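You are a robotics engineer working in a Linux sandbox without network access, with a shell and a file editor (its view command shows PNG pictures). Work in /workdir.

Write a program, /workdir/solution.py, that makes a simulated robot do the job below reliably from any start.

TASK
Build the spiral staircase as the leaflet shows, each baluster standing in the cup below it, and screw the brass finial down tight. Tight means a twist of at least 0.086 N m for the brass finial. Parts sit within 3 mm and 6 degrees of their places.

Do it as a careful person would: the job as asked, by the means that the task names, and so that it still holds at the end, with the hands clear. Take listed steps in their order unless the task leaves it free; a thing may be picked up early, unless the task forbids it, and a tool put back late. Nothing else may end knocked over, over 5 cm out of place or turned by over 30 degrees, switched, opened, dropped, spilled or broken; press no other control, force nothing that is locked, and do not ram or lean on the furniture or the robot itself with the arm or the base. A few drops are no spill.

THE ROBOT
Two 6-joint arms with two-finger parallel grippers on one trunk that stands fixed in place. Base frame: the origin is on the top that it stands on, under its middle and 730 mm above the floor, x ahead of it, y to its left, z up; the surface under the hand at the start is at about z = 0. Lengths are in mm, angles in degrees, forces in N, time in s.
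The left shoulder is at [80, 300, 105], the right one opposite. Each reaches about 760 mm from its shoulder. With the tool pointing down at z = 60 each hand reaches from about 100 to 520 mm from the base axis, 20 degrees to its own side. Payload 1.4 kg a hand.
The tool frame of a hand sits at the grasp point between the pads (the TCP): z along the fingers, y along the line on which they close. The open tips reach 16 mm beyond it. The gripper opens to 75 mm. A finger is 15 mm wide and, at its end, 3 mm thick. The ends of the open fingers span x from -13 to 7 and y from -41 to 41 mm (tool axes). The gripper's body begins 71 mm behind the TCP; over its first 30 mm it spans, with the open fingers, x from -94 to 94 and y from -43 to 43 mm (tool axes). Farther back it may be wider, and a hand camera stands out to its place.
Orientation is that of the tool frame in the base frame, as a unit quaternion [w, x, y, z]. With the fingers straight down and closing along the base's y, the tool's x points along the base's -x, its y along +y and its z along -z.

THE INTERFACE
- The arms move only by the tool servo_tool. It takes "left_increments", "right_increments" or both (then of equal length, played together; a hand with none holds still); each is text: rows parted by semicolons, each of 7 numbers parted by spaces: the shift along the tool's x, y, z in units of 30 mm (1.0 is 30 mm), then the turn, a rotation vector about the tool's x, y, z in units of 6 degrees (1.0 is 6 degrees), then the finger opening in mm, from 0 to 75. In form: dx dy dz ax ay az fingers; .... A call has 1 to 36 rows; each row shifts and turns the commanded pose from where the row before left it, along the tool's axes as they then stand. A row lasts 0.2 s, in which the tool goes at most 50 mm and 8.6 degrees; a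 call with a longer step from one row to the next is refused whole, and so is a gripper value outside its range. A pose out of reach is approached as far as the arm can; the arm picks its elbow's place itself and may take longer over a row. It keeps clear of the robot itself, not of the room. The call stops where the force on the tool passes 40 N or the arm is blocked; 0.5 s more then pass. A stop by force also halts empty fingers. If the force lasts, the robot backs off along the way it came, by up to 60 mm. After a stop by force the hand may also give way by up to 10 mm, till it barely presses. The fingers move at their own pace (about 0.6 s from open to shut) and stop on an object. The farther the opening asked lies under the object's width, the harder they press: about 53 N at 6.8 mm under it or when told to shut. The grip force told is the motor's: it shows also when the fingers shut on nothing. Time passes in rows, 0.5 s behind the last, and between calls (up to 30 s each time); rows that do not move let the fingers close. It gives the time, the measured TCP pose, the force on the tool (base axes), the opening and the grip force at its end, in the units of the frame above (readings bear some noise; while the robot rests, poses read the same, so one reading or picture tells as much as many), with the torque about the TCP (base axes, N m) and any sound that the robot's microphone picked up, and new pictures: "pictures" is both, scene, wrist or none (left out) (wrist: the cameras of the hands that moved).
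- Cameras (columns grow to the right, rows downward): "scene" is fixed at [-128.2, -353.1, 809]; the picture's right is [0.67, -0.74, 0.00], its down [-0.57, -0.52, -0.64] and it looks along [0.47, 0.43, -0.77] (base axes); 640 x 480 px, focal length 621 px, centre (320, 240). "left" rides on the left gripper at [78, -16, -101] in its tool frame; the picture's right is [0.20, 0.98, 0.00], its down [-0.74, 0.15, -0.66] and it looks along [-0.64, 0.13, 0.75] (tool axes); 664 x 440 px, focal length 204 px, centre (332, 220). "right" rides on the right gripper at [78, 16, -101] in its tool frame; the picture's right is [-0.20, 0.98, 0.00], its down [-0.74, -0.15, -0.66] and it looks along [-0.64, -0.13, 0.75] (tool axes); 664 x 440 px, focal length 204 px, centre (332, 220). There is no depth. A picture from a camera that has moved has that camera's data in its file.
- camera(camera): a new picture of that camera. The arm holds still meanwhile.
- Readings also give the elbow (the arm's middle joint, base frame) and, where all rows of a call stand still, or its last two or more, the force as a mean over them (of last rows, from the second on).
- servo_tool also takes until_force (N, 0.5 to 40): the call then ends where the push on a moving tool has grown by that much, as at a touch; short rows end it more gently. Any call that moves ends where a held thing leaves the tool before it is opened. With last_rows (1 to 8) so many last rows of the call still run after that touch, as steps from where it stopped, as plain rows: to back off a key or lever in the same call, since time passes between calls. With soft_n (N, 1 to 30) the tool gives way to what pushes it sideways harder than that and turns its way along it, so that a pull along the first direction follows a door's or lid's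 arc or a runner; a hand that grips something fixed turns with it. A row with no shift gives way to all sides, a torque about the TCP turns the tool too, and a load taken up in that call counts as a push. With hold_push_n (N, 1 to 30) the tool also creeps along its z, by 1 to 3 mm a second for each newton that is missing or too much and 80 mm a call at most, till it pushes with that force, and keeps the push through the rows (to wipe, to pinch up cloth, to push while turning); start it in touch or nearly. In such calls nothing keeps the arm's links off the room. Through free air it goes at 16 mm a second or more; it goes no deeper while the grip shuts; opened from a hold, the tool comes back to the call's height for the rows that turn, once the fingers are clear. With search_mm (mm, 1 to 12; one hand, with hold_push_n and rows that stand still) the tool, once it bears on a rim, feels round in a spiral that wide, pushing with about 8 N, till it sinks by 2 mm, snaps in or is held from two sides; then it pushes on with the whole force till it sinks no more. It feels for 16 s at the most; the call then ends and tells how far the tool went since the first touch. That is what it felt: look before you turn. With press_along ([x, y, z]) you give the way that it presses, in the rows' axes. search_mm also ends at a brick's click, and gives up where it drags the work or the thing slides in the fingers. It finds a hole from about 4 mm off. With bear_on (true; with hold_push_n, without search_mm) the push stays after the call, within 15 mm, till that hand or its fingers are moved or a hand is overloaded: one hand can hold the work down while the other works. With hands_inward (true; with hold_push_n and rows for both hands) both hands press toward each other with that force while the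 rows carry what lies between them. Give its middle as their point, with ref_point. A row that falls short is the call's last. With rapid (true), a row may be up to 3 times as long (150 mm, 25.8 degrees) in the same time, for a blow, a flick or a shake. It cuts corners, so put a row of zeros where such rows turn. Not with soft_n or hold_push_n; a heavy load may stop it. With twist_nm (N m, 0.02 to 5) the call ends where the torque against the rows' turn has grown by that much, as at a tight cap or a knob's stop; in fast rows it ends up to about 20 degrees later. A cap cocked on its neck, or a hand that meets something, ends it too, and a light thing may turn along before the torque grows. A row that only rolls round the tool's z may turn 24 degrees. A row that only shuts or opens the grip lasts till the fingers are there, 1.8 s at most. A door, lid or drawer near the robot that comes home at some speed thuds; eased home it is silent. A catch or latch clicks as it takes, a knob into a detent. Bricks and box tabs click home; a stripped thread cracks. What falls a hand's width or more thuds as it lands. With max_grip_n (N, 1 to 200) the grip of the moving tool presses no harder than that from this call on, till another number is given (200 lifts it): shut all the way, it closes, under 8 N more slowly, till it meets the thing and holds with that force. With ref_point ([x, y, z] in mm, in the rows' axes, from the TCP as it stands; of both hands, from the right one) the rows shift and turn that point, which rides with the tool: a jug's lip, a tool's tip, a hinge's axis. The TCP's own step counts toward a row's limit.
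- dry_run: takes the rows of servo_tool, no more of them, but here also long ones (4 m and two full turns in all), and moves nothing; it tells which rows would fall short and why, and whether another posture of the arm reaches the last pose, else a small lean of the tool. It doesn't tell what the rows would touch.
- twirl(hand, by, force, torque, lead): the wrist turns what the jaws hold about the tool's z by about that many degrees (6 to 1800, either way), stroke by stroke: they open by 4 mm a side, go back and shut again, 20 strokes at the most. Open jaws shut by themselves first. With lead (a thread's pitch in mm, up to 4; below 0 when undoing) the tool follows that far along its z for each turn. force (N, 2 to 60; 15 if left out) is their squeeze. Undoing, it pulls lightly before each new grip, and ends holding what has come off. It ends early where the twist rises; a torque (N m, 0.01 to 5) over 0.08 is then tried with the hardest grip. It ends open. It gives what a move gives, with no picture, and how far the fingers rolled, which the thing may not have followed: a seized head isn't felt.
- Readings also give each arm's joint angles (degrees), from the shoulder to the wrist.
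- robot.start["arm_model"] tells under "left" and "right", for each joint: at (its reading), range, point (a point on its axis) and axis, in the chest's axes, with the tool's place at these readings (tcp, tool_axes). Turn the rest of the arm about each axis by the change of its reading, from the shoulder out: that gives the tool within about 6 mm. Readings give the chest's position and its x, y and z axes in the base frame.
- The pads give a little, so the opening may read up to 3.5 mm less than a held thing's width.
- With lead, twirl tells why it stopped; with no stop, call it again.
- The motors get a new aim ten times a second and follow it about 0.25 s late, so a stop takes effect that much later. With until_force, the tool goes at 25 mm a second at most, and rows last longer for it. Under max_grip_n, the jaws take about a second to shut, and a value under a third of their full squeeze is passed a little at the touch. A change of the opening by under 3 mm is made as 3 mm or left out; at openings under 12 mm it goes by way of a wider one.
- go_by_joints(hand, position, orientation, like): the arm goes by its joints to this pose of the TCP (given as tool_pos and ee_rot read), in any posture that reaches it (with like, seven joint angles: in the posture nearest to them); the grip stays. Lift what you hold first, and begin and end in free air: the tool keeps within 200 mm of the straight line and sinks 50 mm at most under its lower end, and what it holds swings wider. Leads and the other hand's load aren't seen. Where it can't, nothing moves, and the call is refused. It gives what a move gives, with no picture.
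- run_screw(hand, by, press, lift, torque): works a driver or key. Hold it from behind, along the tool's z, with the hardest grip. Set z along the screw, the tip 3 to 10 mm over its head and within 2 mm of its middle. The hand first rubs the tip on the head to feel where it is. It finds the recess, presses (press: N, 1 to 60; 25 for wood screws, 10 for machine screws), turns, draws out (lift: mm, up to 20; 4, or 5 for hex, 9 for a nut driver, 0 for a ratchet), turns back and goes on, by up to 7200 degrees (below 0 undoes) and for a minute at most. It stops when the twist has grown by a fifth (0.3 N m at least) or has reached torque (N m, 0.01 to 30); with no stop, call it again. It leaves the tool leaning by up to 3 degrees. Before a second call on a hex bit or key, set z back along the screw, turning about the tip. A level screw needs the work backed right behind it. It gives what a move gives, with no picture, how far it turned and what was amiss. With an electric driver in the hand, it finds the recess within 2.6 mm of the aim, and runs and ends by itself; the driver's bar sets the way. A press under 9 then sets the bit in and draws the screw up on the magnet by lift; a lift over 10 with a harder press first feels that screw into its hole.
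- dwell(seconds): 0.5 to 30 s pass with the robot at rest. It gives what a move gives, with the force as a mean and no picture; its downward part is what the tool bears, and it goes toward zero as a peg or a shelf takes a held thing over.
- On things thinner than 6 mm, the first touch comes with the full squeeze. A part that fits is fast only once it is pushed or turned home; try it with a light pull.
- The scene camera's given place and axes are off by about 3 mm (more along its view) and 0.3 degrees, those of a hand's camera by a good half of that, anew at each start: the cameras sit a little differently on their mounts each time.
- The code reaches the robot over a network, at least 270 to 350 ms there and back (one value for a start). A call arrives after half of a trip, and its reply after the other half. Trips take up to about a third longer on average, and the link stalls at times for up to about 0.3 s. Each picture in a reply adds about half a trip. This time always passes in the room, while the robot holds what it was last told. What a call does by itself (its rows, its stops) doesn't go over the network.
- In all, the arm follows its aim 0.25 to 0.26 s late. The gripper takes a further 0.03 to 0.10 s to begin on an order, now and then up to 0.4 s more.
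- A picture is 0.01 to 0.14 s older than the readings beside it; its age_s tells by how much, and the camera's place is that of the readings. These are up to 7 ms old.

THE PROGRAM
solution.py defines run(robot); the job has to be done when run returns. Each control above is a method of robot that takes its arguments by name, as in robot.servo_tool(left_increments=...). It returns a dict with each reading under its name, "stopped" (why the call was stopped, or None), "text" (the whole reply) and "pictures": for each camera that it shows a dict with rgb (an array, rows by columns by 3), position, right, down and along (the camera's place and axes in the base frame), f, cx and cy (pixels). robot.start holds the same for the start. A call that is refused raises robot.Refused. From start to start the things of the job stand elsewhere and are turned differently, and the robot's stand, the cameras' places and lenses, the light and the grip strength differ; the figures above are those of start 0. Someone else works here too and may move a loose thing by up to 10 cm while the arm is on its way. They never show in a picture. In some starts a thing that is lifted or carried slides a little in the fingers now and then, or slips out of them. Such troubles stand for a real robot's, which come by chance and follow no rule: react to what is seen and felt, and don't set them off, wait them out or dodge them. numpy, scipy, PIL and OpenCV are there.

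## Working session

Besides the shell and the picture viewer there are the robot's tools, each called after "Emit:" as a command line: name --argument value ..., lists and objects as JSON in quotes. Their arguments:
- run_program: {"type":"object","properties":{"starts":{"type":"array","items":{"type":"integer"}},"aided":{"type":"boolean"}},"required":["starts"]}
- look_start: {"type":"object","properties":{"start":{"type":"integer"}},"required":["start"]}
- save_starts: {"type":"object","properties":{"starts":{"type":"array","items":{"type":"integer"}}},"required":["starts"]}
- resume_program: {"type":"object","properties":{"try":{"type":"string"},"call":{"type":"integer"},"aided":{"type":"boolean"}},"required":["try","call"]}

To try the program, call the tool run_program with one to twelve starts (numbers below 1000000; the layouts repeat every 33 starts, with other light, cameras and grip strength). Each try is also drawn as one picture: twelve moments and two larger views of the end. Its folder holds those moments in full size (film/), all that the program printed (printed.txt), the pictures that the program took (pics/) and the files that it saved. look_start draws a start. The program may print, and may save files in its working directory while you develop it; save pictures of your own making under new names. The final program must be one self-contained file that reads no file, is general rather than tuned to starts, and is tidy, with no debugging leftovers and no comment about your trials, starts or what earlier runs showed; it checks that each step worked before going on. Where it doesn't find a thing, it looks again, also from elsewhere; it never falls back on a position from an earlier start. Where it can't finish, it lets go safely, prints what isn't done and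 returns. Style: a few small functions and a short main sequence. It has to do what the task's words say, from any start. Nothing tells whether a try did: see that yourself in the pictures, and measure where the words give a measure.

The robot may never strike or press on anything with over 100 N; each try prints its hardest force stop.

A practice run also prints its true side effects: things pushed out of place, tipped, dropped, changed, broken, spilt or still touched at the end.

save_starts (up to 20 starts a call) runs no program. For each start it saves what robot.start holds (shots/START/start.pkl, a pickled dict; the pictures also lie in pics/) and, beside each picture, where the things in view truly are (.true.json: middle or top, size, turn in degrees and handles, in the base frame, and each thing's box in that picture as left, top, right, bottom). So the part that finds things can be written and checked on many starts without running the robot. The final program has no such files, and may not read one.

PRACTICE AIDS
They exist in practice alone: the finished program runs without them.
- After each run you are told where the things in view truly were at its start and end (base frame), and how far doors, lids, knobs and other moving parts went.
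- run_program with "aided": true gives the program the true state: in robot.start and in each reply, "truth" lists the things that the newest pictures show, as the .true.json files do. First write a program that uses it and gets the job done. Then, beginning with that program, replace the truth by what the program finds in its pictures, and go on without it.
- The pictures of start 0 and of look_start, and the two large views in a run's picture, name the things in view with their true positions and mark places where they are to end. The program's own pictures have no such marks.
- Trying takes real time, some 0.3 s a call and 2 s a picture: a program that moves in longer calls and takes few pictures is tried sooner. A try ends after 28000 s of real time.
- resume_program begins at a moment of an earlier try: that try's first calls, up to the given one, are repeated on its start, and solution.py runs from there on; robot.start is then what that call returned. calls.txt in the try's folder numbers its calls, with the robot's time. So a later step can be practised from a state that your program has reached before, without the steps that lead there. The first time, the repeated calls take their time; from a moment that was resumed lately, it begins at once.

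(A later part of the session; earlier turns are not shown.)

```bash
cd /workdir && cat src/b_vision.py
```

```text
# ---------------------------------------------------------------- pictures

GREEN, BRASS, WOOD, FREE = range(4)  # layers of a picture


def shades(rgb):
    """For green and for brass, a value that is low on a part and higher beside it."""
    red, green, blue = np.moveaxis(rgb, -1, 0)
    return np.stack([red, 255 * (blue + 4) / (red + green + 8)], -1)


def tints(rgb):
    """The shades, made independent of how bright the light is."""
    values = np.log(shades(rgb) + 8) * np.float32([0.7, 1.3])
    values[..., GREEN] += 1.5 * np.log((rgb[..., 0] + 8) / (rgb[..., 1] + 8))
    return values


class View:
    """A picture together with the pose of the camera that took it."""

    def __init__(self, picture, pose=None, hand=()):
        self.rgb, self.hand = np.ascontiguousarray(picture["rgb"], np.uint8), hand
        self.focal, self.centre = picture["f"], np.array([picture["cx"], picture["cy"]]) - 0.5
        self.pose = camera_pose(picture) if pose is None else pose

    @cached_property
    def marks(self):
        """How much each pixel stands out as green or brass, looks like wood, and is left free by the hand."""
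        red, green, blue = np.moveaxis(np.float32(self.rgb) + 8, -1, 0)
        dark, brass, tinged = (cv2.morphologyEx(blur(image, 0.5), cv2.MORPH_BLACKHAT, np.ones((35, 35)))
                               for image in (*np.moveaxis(tints(np.float32(self.rgb)), -1, 0), np.log(red / green)))
        marks = np.clip(np.dstack([np.minimum(dark / 1.3, tinged / 0.3), brass - 0.4]), 0, 1)
        marks = blur(0.5 * (marks + cv2.dilate(marks, np.ones((3, 3)))), 0.8)
        marks = np.dstack([marks, np.clip(np.log(red / blue), 0, 0.55), np.ones_like(red)])
        for solids, pose in self.hand:
            for solid in solids:
                corners = np.clip(self.project(place(pose, solid.corners)), -9999, 9999).astype(np.int32)
                cv2.fillConvexPoly(marks, cv2.convexHull(corners), (0, 0, 0, 0))
        return np.uint8(255 * marks)

    def marks_at(self, points):
        return sample(self.marks, self.project(points)) / 255

    @property
    def eye(self):
        return self.pose[:3, 3]

    def project(self, points):
        local = (points - self.eye) @ self.pose[:3, :3]
        return local[..., :2] / np.maximum(local[..., 2:], 1e-3) * self.focal + self.centre

    def inside(self, pixels, margin=3):
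        return ((pixels > margin) & (pixels < np.array(self.rgb.shape[1::-1]) - 1 - margin)).all(-1)

    def on_level(self, pixels, level):
        """Where the pixels' rays meet the x-y plane of a pose."""
        rays = np.c_[(pixels - self.centre) / self.focal, np.ones(len(pixels))] @ self.pose[:3, :3].T
        drop = np.minimum(rays @ level[:3, 2], -1e-3)
        return self.eye + rays * ((level[:3, 3] - self.eye) @ level[:3, 2] / drop)[:, None]


def camera_pose(picture):
    u, _, vt = np.linalg.svd(np.array([picture["right"], picture["down"], picture["along"]]).T)
    pose = shift(*picture["position"])
    pose[:3, :3] = u @ vt
    return pose


def sample(image, pixels):
    """Bilinear values of an image at any array of pixels; zero outside."""
    flat = np.clip(pixels.reshape(-1, 2), -9, 9999).astype(np.float32)
    grid = np.resize(flat, (len(flat) // 1000 + 1, 1000, 2))
    values = np.float32(cv2.remap(image, grid, None, cv2.INTER_LINEAR))
    return values.reshape(-1, *image.shape[2:])[:len(flat)].reshape(pixels.shape[:-1] + image.shape[2:])


def blur(image, sigma):
    return cv2.GaussianBlur(image, (0, 0), sigma)


def align(view, pose, points, pixels, normals, prior, doubt, scale, colours=None):
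    """Moves a pose so that its points project onto the lines through the pixels.

    doubt: how far the pose may be from the prior, as (x, y, z, turn x, turn y, turn z).
    An outline may show a little wider or narrower than it is, by a halo for each of its colours."""
    weights, halo = np.diag((0.25 / np.r_[doubt, 0.5, 0.7]) ** 2), np.zeros(2)
    kinds = np.zeros((len(points), 2)) if colours is None else np.eye(2)[colours]
    for _ in range(5):
        world = place(pose, points)
        local = (world - view.eye) @ view.pose[:3, :3]
        miss = ((view.project(world) - pixels) * normals).sum(1) + kinds @ halo
        slope = np.c_[normals, -(normals * local[:, :2]).sum(1) / local[:, 2]] * (view.focal / local[:, 2:])
        slope = slope @ view.pose[:3, :3].T
        slope = np.c_[slope, np.radians(np.cross(world - pose[:3, 3], slope)), kinds]
        trust = slope.T / (1 + (miss / scale) ** 2) ** 2
        away = np.r_[pose[:3, 3] - prior[:3, 3], rotation(pose @ inv(prior)), halo]
        step = -np.linalg.solve(trust @ slope + weights, trust @ miss + weights @ away)
        pose = shift(*step[:3]) @ about(pose[:3, 3], turn(*step[3:6])) @ pose
        halo += step[6:]
    return pose, miss


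# ---------------------------------------------------------------- the tiled base (origin: foot of the pole)

TILE, DECK, POLE = 19.5, 14.0, 204.0


def lattice(half):
    i, j = np.mgrid[-half:half + 1, -half:half + 1].reshape(2, -1)
    return np.c_[i, j, 0 * i] * TILE


def tile_corners(view):
    """Pixels where two red and two white tiles meet."""
    red, grey, blue = cv2.split(np.float32(view.rgb))
    smooth = blur(np.log(grey + 10), 1.2)
    xx, yy, xy = (cv2.Sobel(smooth, cv2.CV_32F, *order) for order in ((2, 0), (0, 2), (1, 1)))
    saddle = xy ** 2 - xx * yy
    peaks = (saddle == cv2.dilate(saddle, np.ones((5, 5)))) & (saddle > 0.006)
    redness = blur((red - 2 * grey + blue) / (red + grey + blue + 20), 1)
    colourful = cv2.morphologyEx(redness, cv2.MORPH_GRADIENT, np.ones((9, 9))) > 0.022
    pixels = np.argwhere(peaks & colourful)[:, ::-1].astype(np.float32)
    pixels = pixels[view.inside(pixels, 5)]
    if not len(pixels):
        return pixels
    pixels = cv2.cornerSubPix(grey, pixels.reshape(-1, 1, 2).copy(), (3, 3), (-1, -1), (3, 30, 0.01)).reshape(-1, 2)
    angles = np.arange(16) * np.pi / 8
    ring = sample(smooth, pixels[:, None] + 3 * np.c_[np.cos(angles), np.sin(angles)])
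    symmetric = (ring[:, :8] - ring[:, 8:]).std(1) < 0.6 * ring.std(1)
    return pixels[symmetric & (sample(saddle, pixels) > 0.6 * ring.var(1))]


def match_tiles(view, corners, pose, grid, radii):
    """Fits a pose to the tile corners, spreading from its origin; also tells which grid points agree."""
    prior, agree = pose, np.zeros(len(grid), bool)
    for radius, scale in radii:
        gaps = norm(place(inv(pose), view.on_level(corners, pose))[None] - grid[:, None], axis=2)
        near = (gaps.min(1) < 0.3 * TILE) & (norm(grid, axis=1) < radius * TILE)
        if near.sum() < 4:
            break
        pose, miss = align(view, pose, grid[near].repeat(2, 0), corners[gaps.argmin(1)[near]].repeat(2, 0),
                           np.tile(np.eye(2), (near.sum(), 1)), prior, [8, 8, 8, 2, 2, 2], scale)
        agree[:] = False
        agree[near] = norm(miss.reshape(-1, 2), axis=1) < 0.5
    return pose, agree


def track_base(view, expected):
    """The base's pose as a view shows it near where it is expected, and how many corners agree."""
    corners = tile_corners(view)
    if len(corners) < 4:
        return expected, 0
    pose, agree = match_tiles(view, corners, expected, lattice(3), [(5, 4), (5, 1.5), (5, 0.6), (5, 0.4)])
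    return pose, agree.sum()


def tile_edges(view, expected):
    """The tiles near where they are expected, in the form in which `trace` gives edges; or None."""
    pose, count = track_base(view, expected)
    points, normals = lattice(2).repeat(4, 0), np.tile([[1, 0], [0, 1], [-1, 0], [0, -1]], (25, 1))
    return (points, view.project(place(pose, points)), normals, GREEN) if count >= 10 else None


def base_guesses(view):
    """The poses of the base that the tiles in a view allow, and how many of their corners show."""
    corners = tile_corners(view)
    ground = view.on_level(corners, shift(z=DECK))
    offsets = ground[None] - ground[:, None]
    neighbours = abs(norm(offsets, axis=2) - TILE) < 3.5
    yaws = (np.exp(4j * np.arctan2(offsets[..., 1], offsets[..., 0])) * neighbours).sum(1)
    seeds = sorted(np.flatnonzero(abs(yaws) > 2.6), key=lambda i: norm(ground[i] - view.eye) - 30 * abs(yaws[i]))
    for seed in seeds[:9:2]:
        pose, agree = match_tiles(view, corners, shift(*ground[seed]) @ turn(z=np.degrees(np.angle(yaws[seed])) / 4), lattice(6),
                                  [(1.5, 4), (2.5, 2), (3.5, 1.5), (5, 1), (9, 1), (9, 0.5)])
        counts = np.lib.stride_tricks.sliding_window_view(agree.reshape(13, 13), (7, 7)).sum((2, 3)).ravel()
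        if counts.max() >= 12:
            even, odd = (sample(view.rgb, view.project(place(pose, lattice(6)[::2][agree[::2]] + [5, side, 0])))[:, 1]
                         for side in (5, -5))
            return [pose @ shift(*lattice(3)[i]) @ turn(z=90 * (i + (np.median(even - odd) < 0)) + half)
                    for i in np.flatnonzero(counts == counts.max()) for half in (0, 180)], counts.max()
    return [], 0


# ---------------------------------------------------------------- solids and their outlines

class Solid:
    """The convex hull of some points. Without a colour it only hides what lies behind it."""

    def __init__(self, points, colour=None):
        hull = ConvexHull(np.vstack([np.reshape(group, (-1, 3)) for group in points]))
        self.colour, self.facets, self.corners = colour, hull.equations, hull.points[hull.vertices]
        self.planes = np.unique(hull.equations.round(5), axis=0)
        self.pairs = np.c_[np.arange(len(hull.simplices)).repeat(3), hull.neighbors.ravel()]
        self.edges = hull.points[hull.simplices[:, [[1, 2], [0, 2], [0, 1]]].reshape(-1, 2)]

    def outline(self, eye):
        """Points along the silhouette seen from eye, and their outward normals."""
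        facing = self.facets @ np.append(eye, 1) > 0
        starts, ends = np.moveaxis(self.edges[facing[self.pairs[:, 0]] & ~facing[self.pairs[:, 1]]], 1, 0)
        normals = unit(np.cross(ends - starts, starts - eye))
        normals *= np.sign(((starts - self.corners.mean(0)) * normals).sum(1))[:, None]
        lengths = norm(np.cross(ends - starts, unit(starts - eye)), axis=1)
        total = np.cumsum(lengths)
        marks = np.arange(0.7, total[-1], np.clip(norm(eye) / 100, 1.5, 2.5)) if len(total) else total
        edge = np.searchsorted(total, marks)
        return ends[edge] + (starts - ends)[edge] * ((total[edge] - marks) / lengths[edge])[:, None], normals[edge]

    def hides(self, eye, points, margin):
        """Which points lie behind the solid or, if it is dark green, in front of it too."""
        rate = (points - eye) @ self.planes[:, :3].T
        time = (margin - self.planes @ np.append(eye, 1)) / np.where(abs(rate) < 1e-9, 1e-9, rate)
        enter, leave = np.where(rate < 0, time, 0).max(1), np.where(rate >= 0, time, 9).min(1)
        return (enter < leave) & ((enter < 1) | (self.colour == GREEN))


def ring(radius, z, centre=(0, 0, 0)):
    count = 24 if radius > 4 else 12
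    return np.array([polar(radius * (1 + 3.3 / count ** 2), 360 * i / count, z) for i in range(count)]) + centre


def post(centre, radius, bottom, top, colour=GREEN):
    return Solid([ring(radius, bottom, centre), ring(radius, top, centre)], colour)


def bar(start, end, radius):
    way = np.subtract(end, start)
    frame = shift(*start) @ turn(z=bearing(way)) @ turn(y=np.degrees(np.arccos(unit(way)[2])))
    return Solid(place(frame, [ring(radius, 0), ring(radius, norm(way))]), GREEN)


def ball(centre, radius, colour):
    heights = np.sin(np.radians(np.arange(-80, 81, 20)))
    return Solid([ring(radius * np.sqrt(1 - h * h), radius * h, centre) for h in heights], colour)


def box(xs, ys, zs, colour=None, pose=np.eye(4)):
    return Solid(place(pose, [(x, y, z) for x in xs for y in ys for z in zs]), colour)


def outline(eye, solids, pose, others=()):
    """The visible silhouette of a part in its own frame: points, normals and colours."""
    local, rows = place(inv(pose), eye), []
    for index, solid in enumerate(solids):
        if solid.colour is not None:
            points, normals = solid.outline(local)
            rows.append(np.c_[points, normals, np.full((len(points), 2), (solid.colour, index))])
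    rows = np.vstack(rows)
    for index, solid in enumerate(solids):
        rows = rows[~solid.hides(local, rows[:, :3], -0.2 if solid.colour is None else 0.7) | (rows[:, 7] == index)]
    for other_solids, other_pose in others:
        for solid in other_solids:
            rows = rows[~solid.hides(place(inv(other_pose), eye), place(inv(other_pose) @ pose, rows[:, :3]), 1.5)]
    return rows[:, :3], rows[:, 3:6], rows[:, 6].astype(int)


def image_normals(view, pose, points, normals):
    """Where outline points show in the picture, and the outward direction there."""
    world, normals = place(pose, points), normals @ pose[:3, :3].T
    return view.project(world), unit(normals @ view.pose[:3, :2])


def edge_support(view, pixels, outward, colours):
    """How well the picture turns from the part's colour to another across each outline point."""
    inner, outer = (tints(sample(view.rgb, pixels + side * outward)) for side in (-1.1, 1.1))
    rise = np.where(colours == GREEN, outer[..., 0] - inner[..., 0], outer[..., 1] - inner[..., 1])
    return np.clip(rise / 0.4, -0.5, 1) * view.inside(pixels)


def slide(view, pose, points, normals, colours, reach, doubt):
    """Shifts a pose across the line of sight, by up to reach mm, and turns it to where its outline fits best."""
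    middle = place(pose, points.mean(0))
    sight, arms = middle - view.eye, place(pose, points) - middle
    across, outward = unit(np.cross(sight, view.pose[:3, 1])), image_normals(view, pose, points, normals)[1]
    steps = np.arange(-1, 1.001, 1 / np.ceil(reach * view.focal / (sight @ view.pose[:3, 2]) / 1.2)) * reach
    moves = np.stack(np.meshgrid(steps, steps), -1).reshape(-1, 2) @ [across, unit(np.cross(sight, across))]
    moves, dice = np.c_[moves, 0 * moves], np.random.default_rng(0)
    for size in (1, 0.7, 0.5, 0.3, 0):
        moved = middle + arms + moves[:, None, :3] + np.cross(np.radians(moves[:, None, 3:]), arms)
        support = edge_support(view, view.project(moved), outward, colours).mean(1)
        best = moves[np.argsort(0.04 * ((moves / np.r_[[reach] * 3, doubt[3:]] / [1, 1, 1, 3, 3, 3]) ** 2).sum(1) - support)[:12]]
        moves = np.vstack([best, best.repeat(30, 0) + dice.normal(0, size, (360, 6)) * np.r_[0.8, 0.8, 0.8, doubt[3:]]])
    return shift(*best[0, :3]) @ about(middle, turn(*best[0, 3:])) @ pose


def find_edges(view, pixels, outward, colours, reach):
    """For each outline point, the nearest step from dark to bright along its normal."""
    steps = np.arange(-reach - 0.75, reach + 0.76, 0.25)
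    line = pixels[:, None] + outward[:, None] * steps[:, None]
    tangent = outward[:, None, ::-1] * [1, -1]
    profile = sum(shades(sample(view.rgb, line + tangent * aside)) for aside in (-0.7, 0, 0.7)) / 3
    profile = profile[np.arange(len(pixels)), :, colours]
    rise = profile[:, 6:] - profile[:, :-6]
    contrast, steps = rise / (profile[:, 6:] + profile[:, :-6] + 12), steps[3:-3]
    peak = np.argmax(np.minimum(contrast, 0.15 + 0.4 * contrast) * np.exp(-0.5 * (steps / reach) ** 2), 1)
    weight = np.where(abs(steps - steps[peak][:, None]) < 1.1, np.maximum(rise, 0) ** 3, 0)
    found = pixels + outward * (weight @ steps / (weight.sum(1) + 1e-6))[:, None]
    return found, (contrast[np.arange(len(pixels)), peak] > 0.08) & view.inside(pixels, reach + 1)


def trace(view, solids, pose, doubt, reach=0, others=()):
    """Fits a part's outline in one view: its pose, the share of the outline found, and the edges found."""
    prior, others = pose, [*others, *view.hand]
    for stage, search in enumerate((3, 2.5, 2, 1.5, 1.5, 1.2)):
        if stage % 2 == 0:
            points, normals, colours = outline(view.eye, solids, pose, others)
            if view.inside(view.project(place(pose, points))).sum() < 8:
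                return prior, 0.0, None
        if stage == 0 and reach:
            pose = slide(view, pose, points, normals, colours, reach, doubt)
        pixels, outward = image_normals(view, pose, points, normals)
        found, used = find_edges(view, pixels, outward, colours, search)
        edges = points[used], found[used], outward[used], colours[used]
        pose, miss = align(view, pose, *edges[:3], prior, doubt, 0.6 * search, edges[3])
    share = (abs(miss) < 0.5).sum() / max(view.inside(pixels).sum(), 0.6 * len(points))
    return pose, share, [column[abs(miss) < 1] for column in edges]


def fuse(sightings, poses, doubts, camera_doubt=(2.5, 2.5, 2.5, 0.3, 0.3, 0.3), stacked=1):
    """Poses that agree best with (view, number of the pose, edges) sightings. The first view sets the frame.

    Of the first `stacked` poses, each rides on the one before it."""
    views = list(dict.fromkeys(view for view, _, _ in sightings))
    spread = np.r_[np.ravel(doubts), np.tile(camera_doubt, len(views) - 1), np.tile([0.5, 0.7], len(sightings))]

    def moved(pose, by):
        return pose @ shift(*by[:3]) @ turn(*by[3:])

    def placed(steps):
        result = [moved(pose, by) for pose, by in zip(poses, steps.reshape(-1, 6))]
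        for i in range(1, stacked):
            result[i] = result[i - 1] @ inv(poses[i - 1]) @ result[i]
        return result

    def misses(x):
        steps, turns, halos = np.split(x * spread, [6 * len(poses), -2 * len(sightings)])
        errors = [np.eye(4), *(moved(view.pose, by) @ inv(view.pose) for view, by in zip(views[1:], turns.reshape(-1, 6)))]
        now = placed(steps)
        found = [((view.project(place(errors[views.index(view)] @ now[i], points)) - pixels) * normals).sum(1) + halo[colours]
                 for (view, i, (points, pixels, normals, colours)), halo in zip(sightings, halos.reshape(-1, 2))]
        return np.r_[np.arcsinh(np.concatenate(found) / 0.4) * 0.6, x]

    return placed((least_squares(misses, 0 * spread, method="lm", max_nfev=12 * len(spread)).x * spread)[:6 * len(poses)])
```

```bash
cd /workdir && cat src/b_zparts.py src/c_arm.py
```

```text
# ---------------------------------------------------------------- the parts (origin: bottom of the bore) and the hand

REACH, RISE, PITCH = 61.0, 17.0, 30.0  # from the pole to a baluster; height and angle from one tread to the next
KNOB, RAIL_END = (REACH, 0, 70.6), (55.8, -24.7, 57.1)
LANDING_POSTS = (0, 26.8, 53.6, 80.6)
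FIRST_CUP, SOCKET = -75.0, -108.0  # bearings on the base


def plate(last):
    angles = np.linspace(-4, last, 6)
    return Solid([(polar(68, a, z), polar(2, a, z)) for a in angles for z in (13, RISE)])


def baluster(angle):
    foot = polar(REACH, angle, 0)
    return [post(foot, 1.73, RISE, 72), ball(foot + [0, 0, 73.4], 2.4, GREEN)]


def string(start, end, radius, spacing=7):
    """Beads (x, y, z, radius) along a line."""
    count = round(norm(np.subtract(end, start)) / spacing) + 1
    return np.c_[np.linspace(start, end, count), np.full(count, radius)]


def plate_beads(last):
    return [(*polar(r, a, 15), 6) for r in (30, 47, 62) for a in np.linspace(8, last - 5, round(r * last / 700))]


class Grip:
    """A way to take a part: the tool's pose in the part's frame, the part's width there, and how unwelcome it is.

    Once the fingers have closed it counts as its `held` grip: a slanted one turns the part, a round part has no front."""

    def __init__(self, pose, width, cost, held=None, play=16):
        self.pose, self.width, self.cost, self.held, self.opening = pose, width, cost, held or self, round(width + play)


def grips(point, headings, leans, width, back=0, cost=0, slant=None):
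    square = [Grip(tool(point, heading, lean) @ shift(z=-back), width, cost) for heading in headings for lean in leans]
    return square + [Grip(about(point, turn(*side * np.array(slant))) @ grip.pose, width, cost + 50, grip, 28)
                     for grip in square if slant for side in (-1, -0.5, 0.5, 1)]


def round_grips(height, width, leans, back=0):
    """The grips on a round part: from all sides as it stands, and from above as it lies."""
    standing = grips((0, 0, height), [0], leans, width, back)
    return [*standing, *(Grip(turn(z=a) @ grip.pose, width, 0, grip) for grip in standing for a in range(20, 360, 20)),
            *grips((0, 0, height), [0], range(60, 136, 15), width, 7, 10, slant=(36, 0, 0)),
            *grips((0, 0, height), [180], range(-135, -44, 15), width, 7, 20, slant=(36, 0, 0))]


class Kind:
    """A sort of part: solids for fitting its outline, beads for finding it and for keeping clear of it."""

    def __init__(self, name, height, solids, beads, more_beads=(), ups=((-1, 0, 0),), grips=(), holder=()):
        self.name, self.height, self.solids, self.colour, self.grips = name, height, solids, solids[0].colour, grips
        self.skeleton, self.beads = np.vstack(beads), np.vstack([*beads, *more_beads])
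        self.corners, self.at_rest = np.vstack([solid.corners for solid in solids]), [*solids, *holder]
        self.round = not self.beads[:, :2].any()
        self.share = 0.42 if self.colour == BRASS else 0.62  # of its outline that has to show for it to count as found
        self.proud = 7.0 if self.colour == BRASS else 0.0  # how far over its seat it stands until it is screwed down
        self.rests = [self.resting(np.array(up, float)) for up in [(0, 0, 1), *ups]]

    def resting(self, up):
        """The pose in which it lies on the table with a direction up and its first bead over the origin."""
        pose = turn(*unit(np.cross(up, (0, 0, 1))) * np.degrees(np.arccos(unit(up)[2])))
        return shift(*-place(pose, self.beads[0])[:2], -place(pose, self.corners)[:, 2].min()) @ pose


STEP = [post((0, 0, 0), 8.85, 0, RISE), box((8, 54.9), (-1.5, 1.5), (1.3, 13), GREEN),
        post((REACH, 0, 0), 1.73, 1.5, 13), bar(KNOB, RAIL_END, 1.46), *baluster(0)]
STEP_BEADS = [(0, 0, 8.5, 10.5), string((18, 0, 6), (48, 0, 6), 5, 10),
              string((REACH, 0, 24), (REACH, 0, 73), 2.5), string(KNOB, RAIL_END, 2)[1:]]
STEP_GRIPS = [*grips((REACH, 0, 34), range(-200, -34, 15), (50, 58, 68), 3.5, back=10, cost=15),
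              *grips((0, 0, 11), (*range(-30, 61, 15), *range(150, 241, 15)), (-20, 0, 20, 40, 56, 62), 17.7, back=9, cost=15),
              *grips((58.4, -12.4, 60), (-12, 168), range(-20, 61, 10), 28.4, cost=30)]
RAILS = [(polar(REACH, a, 70.2), polar(REACH, b, 70.2)) for a, b in zip(LANDING_POSTS, LANDING_POSTS[1:])]
LEANS = (40, 50, 60, 70, 35, 20, 5, -10, -25)

TREAD = Kind("tread", RISE, [*STEP, plate(34.5), post(polar(REACH, PITCH, 0), 4.55, RISE, 20.3)],
             STEP_BEADS, plate_beads(34.5), [(-6, -30, 95), (40, -75, -52), (-12, 92, 38), (59, 38, -71)],
             [*grips(polar(REACH, -3.5, 62), (78, -102), LEANS, 3.5, slant=(0, 0, 36)), *STEP_GRIPS])
LANDING = Kind("landing", RISE, [*STEP, plate(86), *(bar(*ends, 1.46) for ends in RAILS),
                                 *(solid for angle in LANDING_POSTS[1:] for solid in baluster(angle))],
               [*STEP_BEADS, *(string(*ends, 2)[1:-1] for ends in RAILS),
                *(string(polar(REACH, a, 24), polar(REACH, a, 73), 2.5) for a in LANDING_POSTS[1:])],
               plate_beads(86), [(-5, -19, 98), (59, 46, -67), (98, -20, -7), (-12, 92, 38), (-84, -53, -8)],
               [*grips(polar(REACH, 77, 62), (157, -23), LEANS, 3.5, slant=(0, 0, 36)),
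                *(grip for a in LANDING_POSTS[:3] for grip in grips(polar(59.5, a, 62), (a + 90, a - 90), LEANS, 6)),
                *STEP_GRIPS])
SLEEVE = Kind("sleeve", 56, [post((0, 0, 0), 6.5, 0, 56)], [string((0, 0, 6), (0, 0, 51), 7)],
              grips=round_grips(42, 13, (40, 50, 20)))
NEWEL = Kind("newel post", 68, [post((0, 0, 0), 3.45, 10, 57), post((0, 0, 0), 2.45, 0, 10), ball((0, 0, 63.3), 4.3, BRASS)],
             [string((0, 0, 16), (0, 0, 58), 4.5)], [(0, 0, 4, 4.5), (0, 0, 65, 5)],
             grips=round_grips(44, 7, (30, 40, 20)), holder=[post((0, 0, 0), 7, -1, 15, None)])
FINIAL = Kind("finial", 34, [post((0, 0, 0), 8.3, 0, 17, BRASS), ball((0, 0, 26.6), 7.4, BRASS)],
              [string((0, 0, 5), (0, 0, 27), 9)], ups=[(-1, 0, 0), (-1, 0, 0.35), (-1, 0, -0.35)],
              grips=[*round_grips(10, 16.6, (45,), 7),
                     *(Grip(turn(y=-90) @ grip.pose, 34, 40) for grip in grips((17, 0, 0), (90, -90), range(-20, 50, 15), 34, 7))])
BASE = Kind("base", 0, [post(polar(REACH, SOCKET, 0), 6, 0, 10), post(polar(REACH, FIRST_CUP, 0), 4.4, 0, 3.5)],
            [string((0, 0, 0), (0, 0, POLE - 3), 4),
             *(string((x, -66, -12), (x, 66, -12), 15, 22) for x in range(-66, 67, 22))])
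ORDER = [NEWEL, *[TREAD] * 7, LANDING, SLEEVE, FINIAL]


class Part:
    """A part and its pose; `lost` if it has to be looked for."""

    def __init__(self, kind, pose, lost=False):
        self.kind, self.pose, self.lost = kind, pose, lost

    def beads(self):
        return place(self.pose, self.kind.beads)

    def middle(self):
        return place(self.pose, self.kind.skeleton[:, :3]).mean(0)

    def lying(self):
        return self.kind.round and abs(self.pose[2, 2]) < 0.7


@lru_cache(maxsize=None)
def hand_solids(opening):
    """The fingers and the gripper's body, in the tool's frame."""
    sections = [(16, -6, 0, 3), (-12, -24, 0, 8), (-45, -50, 3, 22), (-71, -72, 3, 25)]
    fingers = [Solid([(x, side * (opening / 2 + y), z) for z, back, inner, outer in sections
                      for x in (back, 7) for y in (inner, outer)]) for side in (1, -1)]
    half = max(45, opening / 2 + 26)
    body = Solid([(x, y, z) for x, front in ((-96, -58), (9, -69)) for y in (-half, half) for z in (front, -97)])
    return [*fingers, body, post((-44, 0, 0), 32, -135, -95, None)]


# ---------------------------------------------------------------- arms

FRICTION = np.array([0.45, 0.75, 1.0, 1.1, 0.7, 0.7])  # degrees by which each joint trails its command
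SHAKE = FRICTION * [1, 1, -1, 1, 1, 1]


def shaken(path, strength=1.2):
    """A path with a light shake, which keeps the joints from sticking."""
    return [*(joints + strength * (-1) ** (i // 2) * SHAKE for i, joints in enumerate(path)), path[-1]]


class Arm:
    """One arm. Poses are true ones: `bias` corrects the joint readings, `stand` the place of its foot."""

    def __init__(self, robot, name):
        self.robot, self.name, self.side = robot, name, 1 if name == "left" else -1
        self.root = np.array([60, 300 * self.side, 0])
        self.reply, self.opening, self.mishaps = robot.start, 75.0, 0
        self.threaded = False  # whether what it holds is on the pole or in its socket
        self.load = self.hold = None  # the part in the hand, with its pose in the tool's frame, and the grip on it
        self.grasp = np.eye(4)  # that pose as it was first measured
        self.bias, self.stand, self.droop = np.zeros(6), np.eye(4), np.zeros(6)
        self.aim = self.sent = self.reading()
        self.mount = self.given_mount = inv(self.pose()) @ camera_pose(robot.start["pictures"][name])

    def reading(self):
        return np.delete(self.reply[self.name + "_joint angles"], 2)

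    def width(self):
        return self.reply[self.name + "_opening"]

    def holding(self):
        return self.hold is not None and max(2, self.hold.width - 4) < self.width() < self.hold.width + 4

    def frames(self, joints):
        return [self.stand @ frame for frame in links(self.side, joints + self.bias)]

    def pose(self):
        return self.frames(self.reading())[-1]

    def goal(self):
        return self.frames(self.aim)[-1]

    def lag(self):
        """By how much the tool stays above its goal."""
        return (self.pose() - self.goal())[2, 3]

    def tips(self, pose):
        """How high the fingertips are at a tool pose."""
        return place(pose, hand_solids(self.opening)[0].corners)[:, 2].min()

    def solve(self, poses):
        return inverse(self.side, inv(self.stand) @ poses) - self.bias

    def anchor(self):
        """Ties the robot's commanded pose to the aim kept here."""
        self.sent, self.droop = np.clip(self.aim, LOWEST + 0.5, HIGHEST - 0.5), np.zeros(6)
        pose = forward(self.side, self.sent)
        self.reply = self.robot.go_by_joints(hand=self.name, position=pose[:3, 3].tolist(), orientation=quaternion_of(pose))

    def follow(self, path, **options):
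        """Moves through joint positions, one to a row."""
        for first in range(0, len(path), 36):
            part = np.array(path[first:first + 36])
            sent = np.clip(part - self.droop, LOWEST + 0.5, HIGHEST - 0.5)
            poses = forward(self.side, [self.sent, *sent])
            rows = [[*step[:3, 3] / 30, *rotation(step) / 6, self.opening] for step in inv(poses[:-1]) @ poses[1:]]
            text = ";".join(" ".join(f"{value:.6f}" for value in row) for row in rows)
            self.reply = self.robot.servo_tool(**{self.name + "_increments": text}, **options)
            self.aim, self.sent = part[-1], sent[-1]
            if self.reply["stopped"] or any("reach" in key for key in self.reply):
                self.aim = self.sent = self.reading()
                raise Trouble(f"the {self.name} arm was stopped: {self.reply['stopped'] or 'out of reach'}")
            if self.load and not self.holding():
                raise Trouble(f"the {self.load.kind.name} has slipped from the {self.name} hand")

    def swing(self, start, end, step=35.0):
        """The rows of a straight way in joint space."""
        for count in range(1, 200):
            path = np.linspace(start, end, count + 1)
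            poses = forward(self.side, path)
            if all(norm(move[:3, 3]) <= step and norm(rotation(move)) <= 7 for move in inv(poses[:-1]) @ poses[1:]):
                break
        return list(path[1:])

    def rows(self, poses):
        path = self.solve(poses)
        if slack(path).min() < 0:
            raise Trouble(f"the {self.name} arm cannot reach a pose")
        return list(path)

    def line(self, pose, step=10.0, angle=4.0):
        """The rows of a straight way in space."""
        return self.rows(between(self.goal(), pose, step, angle))

    def settle(self, path=(), strength=1.5):
        """Follows the path, then frees the joints from their friction with a fading shake."""
        end = path[-1] if len(path) else self.aim
        sizes = np.repeat(np.linspace(strength, 0.6, 6) * (-1) ** np.arange(6), 2)
        self.follow([*path, *(end + size * SHAKE for size in sizes), end])

    def tremble(self, path, strength=1.2):
        self.settle(shaken(path, strength), strength)

    def trim(self, tolerance=2.0):
        """Makes up for the sag of the joints, in free air."""
        for _ in range(2):
            if norm((self.pose() - self.goal())[:3, 3]) > tolerance:
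                self.droop = np.clip(self.droop + 0.7 * (self.reading() - self.aim), -1.5, 1.5)
                self.settle()

    def reach(self, pose, tolerance=2.0):
        """Goes straight to a pose through free air."""
        self.settle(self.line(pose))
        self.trim(tolerance)

    def grip(self, opening, force=200):
        self.opening = opening
        self.follow([self.aim], max_grip_n=force)

    def look(self):
        view = View(self.robot.camera(camera=self.name)["pictures"][self.name])
        view.arm, view.joints, view.opening = self, self.reading(), round(self.width())
        return self.place_view(view)

    def place_view(self, view):
        pose = self.frames(view.joints)[-1]
        view.pose, view.hand = pose @ self.mount, [(hand_solids(view.opening), pose)]
        return view


def calibrate(arm, sightings, bases):
    """Corrects an arm's model by its (joints, base in the camera, index into bases) sightings.

    The first pose of the base stays as it is. Gives the others refined, and how badly it all agrees."""
    joints, seen, indices = (np.array(column) for column in zip(*sightings))
    doubt = np.r_[np.repeat([2.5, 1.5, 0.2, 20, 1], [6, 3, 3, 3, 2]), np.tile([30, 30, 2, 1, 1, 10], len(bases) - 1)]

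    def apply(x):
        arm.bias, arm.mount = x[:6].copy(), arm.given_mount @ shift(*x[6:9]) @ turn(*x[9:12])
        arm.stand = shift(*x[12:15]) @ about(arm.root, turn(*x[15:17]))
        return np.array([bases[0], *(base @ shift(*by[:3]) @ turn(*by[3:]) for base, by in zip(bases[1:], x[17:].reshape(-1, 6)))])

    def misses(x):
        poses = apply(x)[indices] @ inv(arm.mount @ seen)
        return np.r_[np.ravel(arm.solve(poses) - joints) / 0.15, x / doubt]

    fit = least_squares(misses, 0 * doubt, loss="soft_l1", x_scale=doubt, max_nfev=40)
    return list(apply(fit.x)), fit.cost
```

```bash
cd /workdir && cat src/d_room.py src/e_find.py
```

```text
# ---------------------------------------------------------------- keeping clear of things

LINK_BEADS = [[(-20, 0, -75, 48), (0, 0, 0, 52)],
              [(0, 0, -205, 42), (0, 0, -150, 36), (0, 0, -100, 36), (0, 0, -55, 48), (0, 0, 0, 58)],
              [(-205, 0, -15, 50), (-155, 0, 0, 36), (-105, 0, 0, 36), (-55, 0, 0, 42), (0, 0, 0, 60)],
              [(-44, 0, -125, 42), (-44, 0, -170, 42), (-105, 0, -168, 48)]]
HAND_BEADS = [(-44, 0, -85, 66), (-22, 0, -45, 60), (0, 0, 0, 44)]


def arm_beads(arm, joints):
    """Beads round an arm's links and its camera (the last four), and the tool's pose."""
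    frames = arm.frames(joints)
    camera = [(x, -18 * arm.side, -116, radius) for x, radius in ((10, 12), (35, 12), (60, 12), (90, 24))]
    groups = [place(frame, beads) for frame, beads in zip(frames, LINK_BEADS)]
    return np.concatenate([*groups, place(frames[-1], camera)], -2), frames[-1]


def bead_gaps(beads, others):
    """For each set of beads, the narrowest gap to the other beads."""
    beads, others = np.float32(beads), np.float32(others)
    squares = ((beads[..., :3] ** 2).sum(-1)[..., None] + (others[..., None, :, :3] ** 2).sum(-1)
               - 2 * beads[..., :3] @ np.swapaxes(others[..., :3], -1, -2))
    return ((np.sqrt(abs(squares)) - others[..., None, :, 3]).min(-1) - beads[..., 3]).min(-1)


def plane_gaps(beads, planes):
    """For each set of beads, the narrowest gap to the convex body that the planes bound."""
    planes = np.asarray(planes, float)
    return ((beads[..., :3] @ planes[:, :3].T + planes[:, 3]).max(-1) - beads[..., 3]).min(-1)


def hand_gaps(beads, poses, opening):
    """For each tool pose and its set of beads, the narrowest gap between them and the hand."""
    local = place(inv(poses), beads)
    rows, columns = np.nonzero((abs(local[..., :3] - [-44, 0, -60]) - local[..., 3:] < [72, 75, 96]).all(-1))
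    gaps = np.full(len(poses), 40.0)
    for solid in hand_solids(opening):
        np.minimum.at(gaps, rows, plane_gaps(local[rows, columns, None], solid.planes))
    return gaps


def trail(before, end):
    """The chain of nodes that a shortest-path search found to the end."""
    return [end] if before[end] < 0 else [*trail(before, before[end]), end]


class Room:
    """The arms, and everything that they have to keep clear of."""

    def __init__(self, robot):
        self.robot, self.dice = robot, np.random.default_rng(0)
        self.left, self.right = self.arms = Arm(robot, "left"), Arm(robot, "right")
        self.loose, self.built, self.walls, self.failures = [], [], [], Counter()
        self.margin = 3  # the least comfort that plans allow
        self.shunned = ()  # beads round the space in which something may be that has not been found
        camera = robot.start["pictures"]["scene"]["position"]
        self.mast = np.vstack([string((0, 0, 15), (0, 0, 60), 50, 45), string((0, 0, 100), (0, 0, 420), 36, 40),
                               string((0, 0, 60), camera, 30, 40)[:20]])

    @property
    def base(self):
        return self.built[0].pose

    @property
    def parts(self):
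        return self.built + self.loose

    def missing(self, kind):
        known = [*self.parts, *(arm.load for arm in self.arms if arm.load)]
        return ORDER.count(kind) - sum(part.kind is kind for part in known)

    def scene(self):
        return View(self.robot.camera(camera="scene")["pictures"]["scene"])

    def move_base(self, pose):
        motion = pose @ inv(self.base)
        for part in self.built:
            part.pose = motion @ part.pose

    def next_seat(self, kind):
        """Where the next part belongs, and how far above that it meets the socket or the pole."""
        if kind is NEWEL:
            return self.base @ shift(*polar(REACH, SOCKET, 0)), 10.0
        height = sum(part.kind.height for part in self.built[2:])
        return self.base @ shift(z=height) @ turn(z=FIRST_CUP + PITCH * len(self.built[2:])), POLE - height

    def clearance(self, arm, joints, opening=None, load=None, parts=None, floor=-8):
        """The narrowest gap for each joint position. load: a part with its pose in the tool's frame."""
        joints, opening = np.atleast_2d(joints), round(arm.opening if opening is None else opening)
        other = self.right if arm is self.left else self.left
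        others, other_pose = arm_beads(other, other.aim)
        others = np.vstack([others, place(other_pose, HAND_BEADS), *([place(other_pose, other.load.beads())] if other.load else [])])
        things = np.vstack([self.mast, *self.shunned, others + [0, 0, 0, 15], *(part.beads() for part in (self.parts if parts is None else parts))])
        corners = np.pad(np.vstack([solid.corners for solid in hand_solids(opening)]), ((0, 0), (0, 1)))
        gaps, possible = np.full(len(joints), -99.0), np.flatnonzero(slack(joints) >= 0.5)
        for first in range(0, len(possible), 64):
            beads, poses = arm_beads(arm, joints[possible[first:first + 64]])
            moving = beads[:, 2:] if load is None else np.hstack([beads[:, 2:], place(poses, load.beads())])
            outermost = np.hstack([moving, place(poses, corners)])
            gaps[possible[first:first + 64]] = np.min([
                bead_gaps(moving, things), bead_gaps(moving[:, 13:], beads[:, :6]),
                hand_gaps(things, poses, opening), hand_gaps(beads[:, :6], poses, opening),
                plane_gaps(outermost[:, 9:], [(0, 0, 1, -floor)]), plane_gaps(beads[:, 2:], [(0, 0, 1, -12)]),
                *(plane_gaps(outermost, wall) for wall in self.walls)], 0)
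        return gaps

    def comfort(self, arm, poses, **options):
        """For any array of tool poses, the lesser of the gap to other things and the play left in the joints."""
        joints = arm.solve(poses).reshape(-1, 6)
        return np.minimum(self.clearance(arm, joints, **options), 2 * slack(joints) - 4).reshape(np.shape(poses)[:-2])

    def route(self, arm, goal, floor, extra=0):
        """Joint positions by which straight moves lead to the goal clear of everything; if need be, by extra stops near both ends."""
        @lru_cache(maxsize=None)
        def free(i, j):
            way = np.linspace(stops[i], stops[j], int(abs(stops[i] - stops[j]).max() / 2.5) + 2)
            gaps = self.clearance(arm, way, load=arm.load, floor=floor)
            share = np.linspace(0, 1, len(way))
            return (gaps >= np.minimum(14, np.minimum(gaps[0] - 1 + 8 * share, gaps[-1] - 1 + 8 * share[::-1]))).all()

        stops = arm.solve([tool(arm.root + polar(radius, azimuth, z), azimuth, lean) for azimuth in range(-100, 101, 20)
                           for radius in (170, 250, 340, 430) for z, lean in ((160, 10), (240, 30), (320, 45), (270, 70))])
        stops = np.vstack([stops, *(self.dice.normal(end, 14, (extra, 6)) for end in (arm.aim, goal))])
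        stops = np.array([arm.aim, *stops[self.clearance(arm, stops, load=arm.load, floor=floor) > 15], goal])
        lengths = norm(stops[:, None] - stops, axis=2) + 10
        for _ in range(600):
            way = trail(dijkstra(lengths, indices=0, return_predecessors=True)[1], len(stops) - 1)
            blocked = [leg for leg in zip(way, way[1:]) if not free(*leg)]
            if not blocked:
                break
            lengths[tuple(np.transpose(blocked))] = 0
        if not blocked and way[0] == 0:
            return stops[way]
        if extra:
            raise Trouble(f"the {arm.name} arm finds no free way")
        return self.route(arm, goal, floor, 100)

    def travel(self, arm, goal, floor=20):
        """Takes the arm to a joint position and lets it come to rest there."""
        route = self.route(arm, goal, floor)
        arm.anchor()
        arm.settle([row for start, end in zip(route, route[1:]) for row in (*arm.swing(start, end), end)])

    def park(self, arm):
        """Folds an arm out of the other's way."""
        places = arm.solve([tool(arm.root + polar(180, arm.side * azimuth, 250), arm.side * azimuth, 35) for azimuth in (20, 0, -20)])
        goal = places[np.argmax(self.clearance(arm, places, load=arm.load) > 20)]
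        if abs(goal - arm.aim).max() > 1:
            self.travel(arm, goal)


# ---------------------------------------------------------------- finding things in pictures

def presence(views, points, layer, doubt=0.2):
    """How well the views agree that there is something of a colour at each point."""
    total = 0
    for view in views:
        weight = np.minimum(1.5 * view.focal / norm(points - view.eye, axis=-1, keepdims=True), 1.2) ** 2
        total = total + weight * view.marks_at(points)
    return total[..., layer] / (total[..., FREE] + doubt)


def woodiness(views, xs, ys):
    """How much like bare wood a rectangle of the table top looks, as rows of equal x."""
    return presence(views, np.stack(np.meshgrid(xs, ys, [0.0], indexing="ij"), -1)[:, :, 0], WOOD, 0.01)


def steepest(places, profile):
    """Where a profile falls most."""
    return places[6 + np.argmax(np.convolve(profile, np.repeat([-1, 1], 6), "valid"))]


def find_walls(views, base=None):
    """The wall at the left and, round the base, the two leaflets and the other kit, as convex bodies."""
    ys = np.arange(330.0, 1000, 4)
    across = woodiness(views, np.arange(120.0, 420, 10), ys).mean(0)
    walls = [[(0, -1, 0, ys[np.argmax(np.cumsum(across - np.percentile(across, 90) + 0.2))] - 8)]]
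    if base is not None:
        x, y = base[:2, 3]
        xs = np.arange(x + 60, x + 290, 3)
        foot = min(steepest(xs, woodiness(views, xs, y + np.arange(side, side + 100, 5)).mean(1)) for side in (-80, 60)) - 5
        ys = np.arange(y + 30, y - 290, -3)
        end = steepest(ys, -woodiness(views, foot + np.arange(15, 40, 4), ys).mean(0))
        ys = np.arange(end - 100, end - 280, -4)
        kit = steepest(ys, woodiness(views, foot - np.arange(150, 290, 8), ys).mean(0))
        face = (-1, 0, 0.22, foot)
        walls += [[face, (0, -1, 0, end - 5), (0, 0, 1, -275)], [face, (0, 1, 0, 55 - kit)],
                  *([(0, 1, 0, aside - kit), (-1, 0, 0, foot - front), (0, 0, 1, -height)]
                    for aside, front, height in ((0, 310, 20), (8, 125, 88), (150, 310, 155)))]
    return walls


def see_base(view, built, least=20):
    """The base's pose in a view: of those that its tiles allow, the one that the green things on it fit; or None."""
    poses, corners = base_guesses(view)
    if corners < least:
        return None
    greens = np.vstack([polar(REACH, SOCKET, 6), polar(REACH, FIRST_CUP, 2),
                        *(place(inv(built[0].pose) @ part.pose, part.kind.skeleton[:, :3]) for part in built[1:10])])
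    scores = presence([view], place(np.array(poses), greens), GREEN, 0.01).mean(1)
    return track_base(view, poses[scores.argmax()])[0] if np.ptp(np.sort(scores)[-2:]) > 0.2 else None


def levelled(base):
    """The base's pose, set flat on the table unless it clearly is not."""
    flat = shift(*base[:2, 3], DECK) @ turn(z=bearing(base[:3, 0]))
    return flat if base[2, 2] > np.cos(np.radians(1.2)) else base


def spots(views, middle, extent, kind, height):
    """The places at some height over the table where a part's colour shows most."""
    steps = np.arange(-extent, extent, 3.0)
    grid = np.stack(np.meshgrid(middle[0] + steps, middle[1] + steps, [height]), -1)[:, :, 0]
    found = blur(presence(views, grid, kind.colour), 1)
    peaks = (found == cv2.dilate(found, np.ones((9, 9)))) & (found > 0.15)
    return grid[peaks][np.argsort(-found[peaks])]


def match(views, kind, origin, rests):
    """The pose near an origin in which a part's skeleton lies best on its colour, and how well."""
    poses = np.array([shift(*origin) @ joint_turns(2, np.arange(0, 360, 8)) @ rest for rest in rests]).reshape(-1, 4, 4)
    dice = np.random.default_rng(0)
    for size in (1, 1, 0.7, 0.5, 0.3, 0):
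        scores = presence(views, place(poses, kind.skeleton[:, :3]), kind.colour).mean(1)
        best = poses[np.argsort(-scores)[:4]]
        poses = np.array([*best, *(shift(*dice.normal(0, [2, 2, 1.5]) * size) @ pose
                                   @ about(kind.skeleton[0, :3], turn(*dice.normal(0, 3.5 * size, 3) * [1, 1, not kind.round]))
                                   for pose in best for _ in range(40 * (size > 0)))])
    return best[0], scores.max()


def either_way(kind, pose):
    """The pose and, for a finial that lies on the table, its reverse: from afar they look alike."""
    return [pose, pose @ about((0, 0, kind.height / 2), turn(x=180))][:1 + (kind is FINIAL and abs(pose[2, 2]) < 0.7)]


def verify(views, kind, pose, others=()):
    """Refines a pose by the outline in the nearest views; also tells what share of the outline they show."""
    middle = place(pose, kind.skeleton[:, :3])
    clear = [view.marks_at(middle)[:, FREE].mean() ** 3 / norm(view.eye - middle[0]) for view in views]
    fits = [(view, *trace(view, kind.at_rest, pose, [3] * 6, 6, others)) for view in np.take(views, np.argsort(clear)[:-6:-1])]
    fits = [fit for fit in sorted(fits, key=lambda fit: -fit[2])[:3] if fit[2] > 0.2]
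    if len(fits) < 2:
        return pose, 0.0
    pose = fuse([(view, 0, edges) for view, _, _, edges in fits], [pose], [[4, 4, 4, 5, 5, 5]])[0]
    return pose, np.mean([fit[2] for fit in fits])


def find_parts(room, views, middle, extent, fallen=False):
    """Adds to the room those of the missing parts that the views show. fallen: they may lie on any side."""
    def taken(points):
        known = np.vstack([part.beads() for part in room.parts])
        return (norm(points[:, None, :3] - known[:, :3], axis=2) < known[:, 3] + 3).any(1)

    for kind in (LANDING, TREAD, SLEEVE, NEWEL, FINIAL):
        standing = kind in (SLEEVE, NEWEL) and not fallen
        rests = kind.rests if fallen else kind.rests[:1] if standing else kind.rests[1:] if kind is FINIAL else kind.rests[:2]
        places = spots(views, middle, extent, kind, 35 if standing else 10) if room.missing(kind) else np.empty((0, 3))
        outside = np.min([plane_gaps(np.pad(places, ((0, 0), (0, 1)))[:, None], wall) for wall in room.walls], 0) > 0
        places = places[outside & ~taken(places)][:8 if kind.round else 26]
        guesses = [match(views, kind, [*spot[:2], 2], rests) for spot in places]
        fits = [(*verify(views, kind, pose), score) for guess, score in guesses if score > (0.65 if kind is FINIAL else 0.3)
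                for pose in either_way(kind, guess)]
        for pose, share, score in sorted(fits, key=lambda fit: -fit[1] - fit[2] / 2):
            if room.missing(kind) and share > kind.share and taken(place(pose, kind.skeleton)).mean() < 0.4:
                room.loose.append(Part(kind, pose))
```

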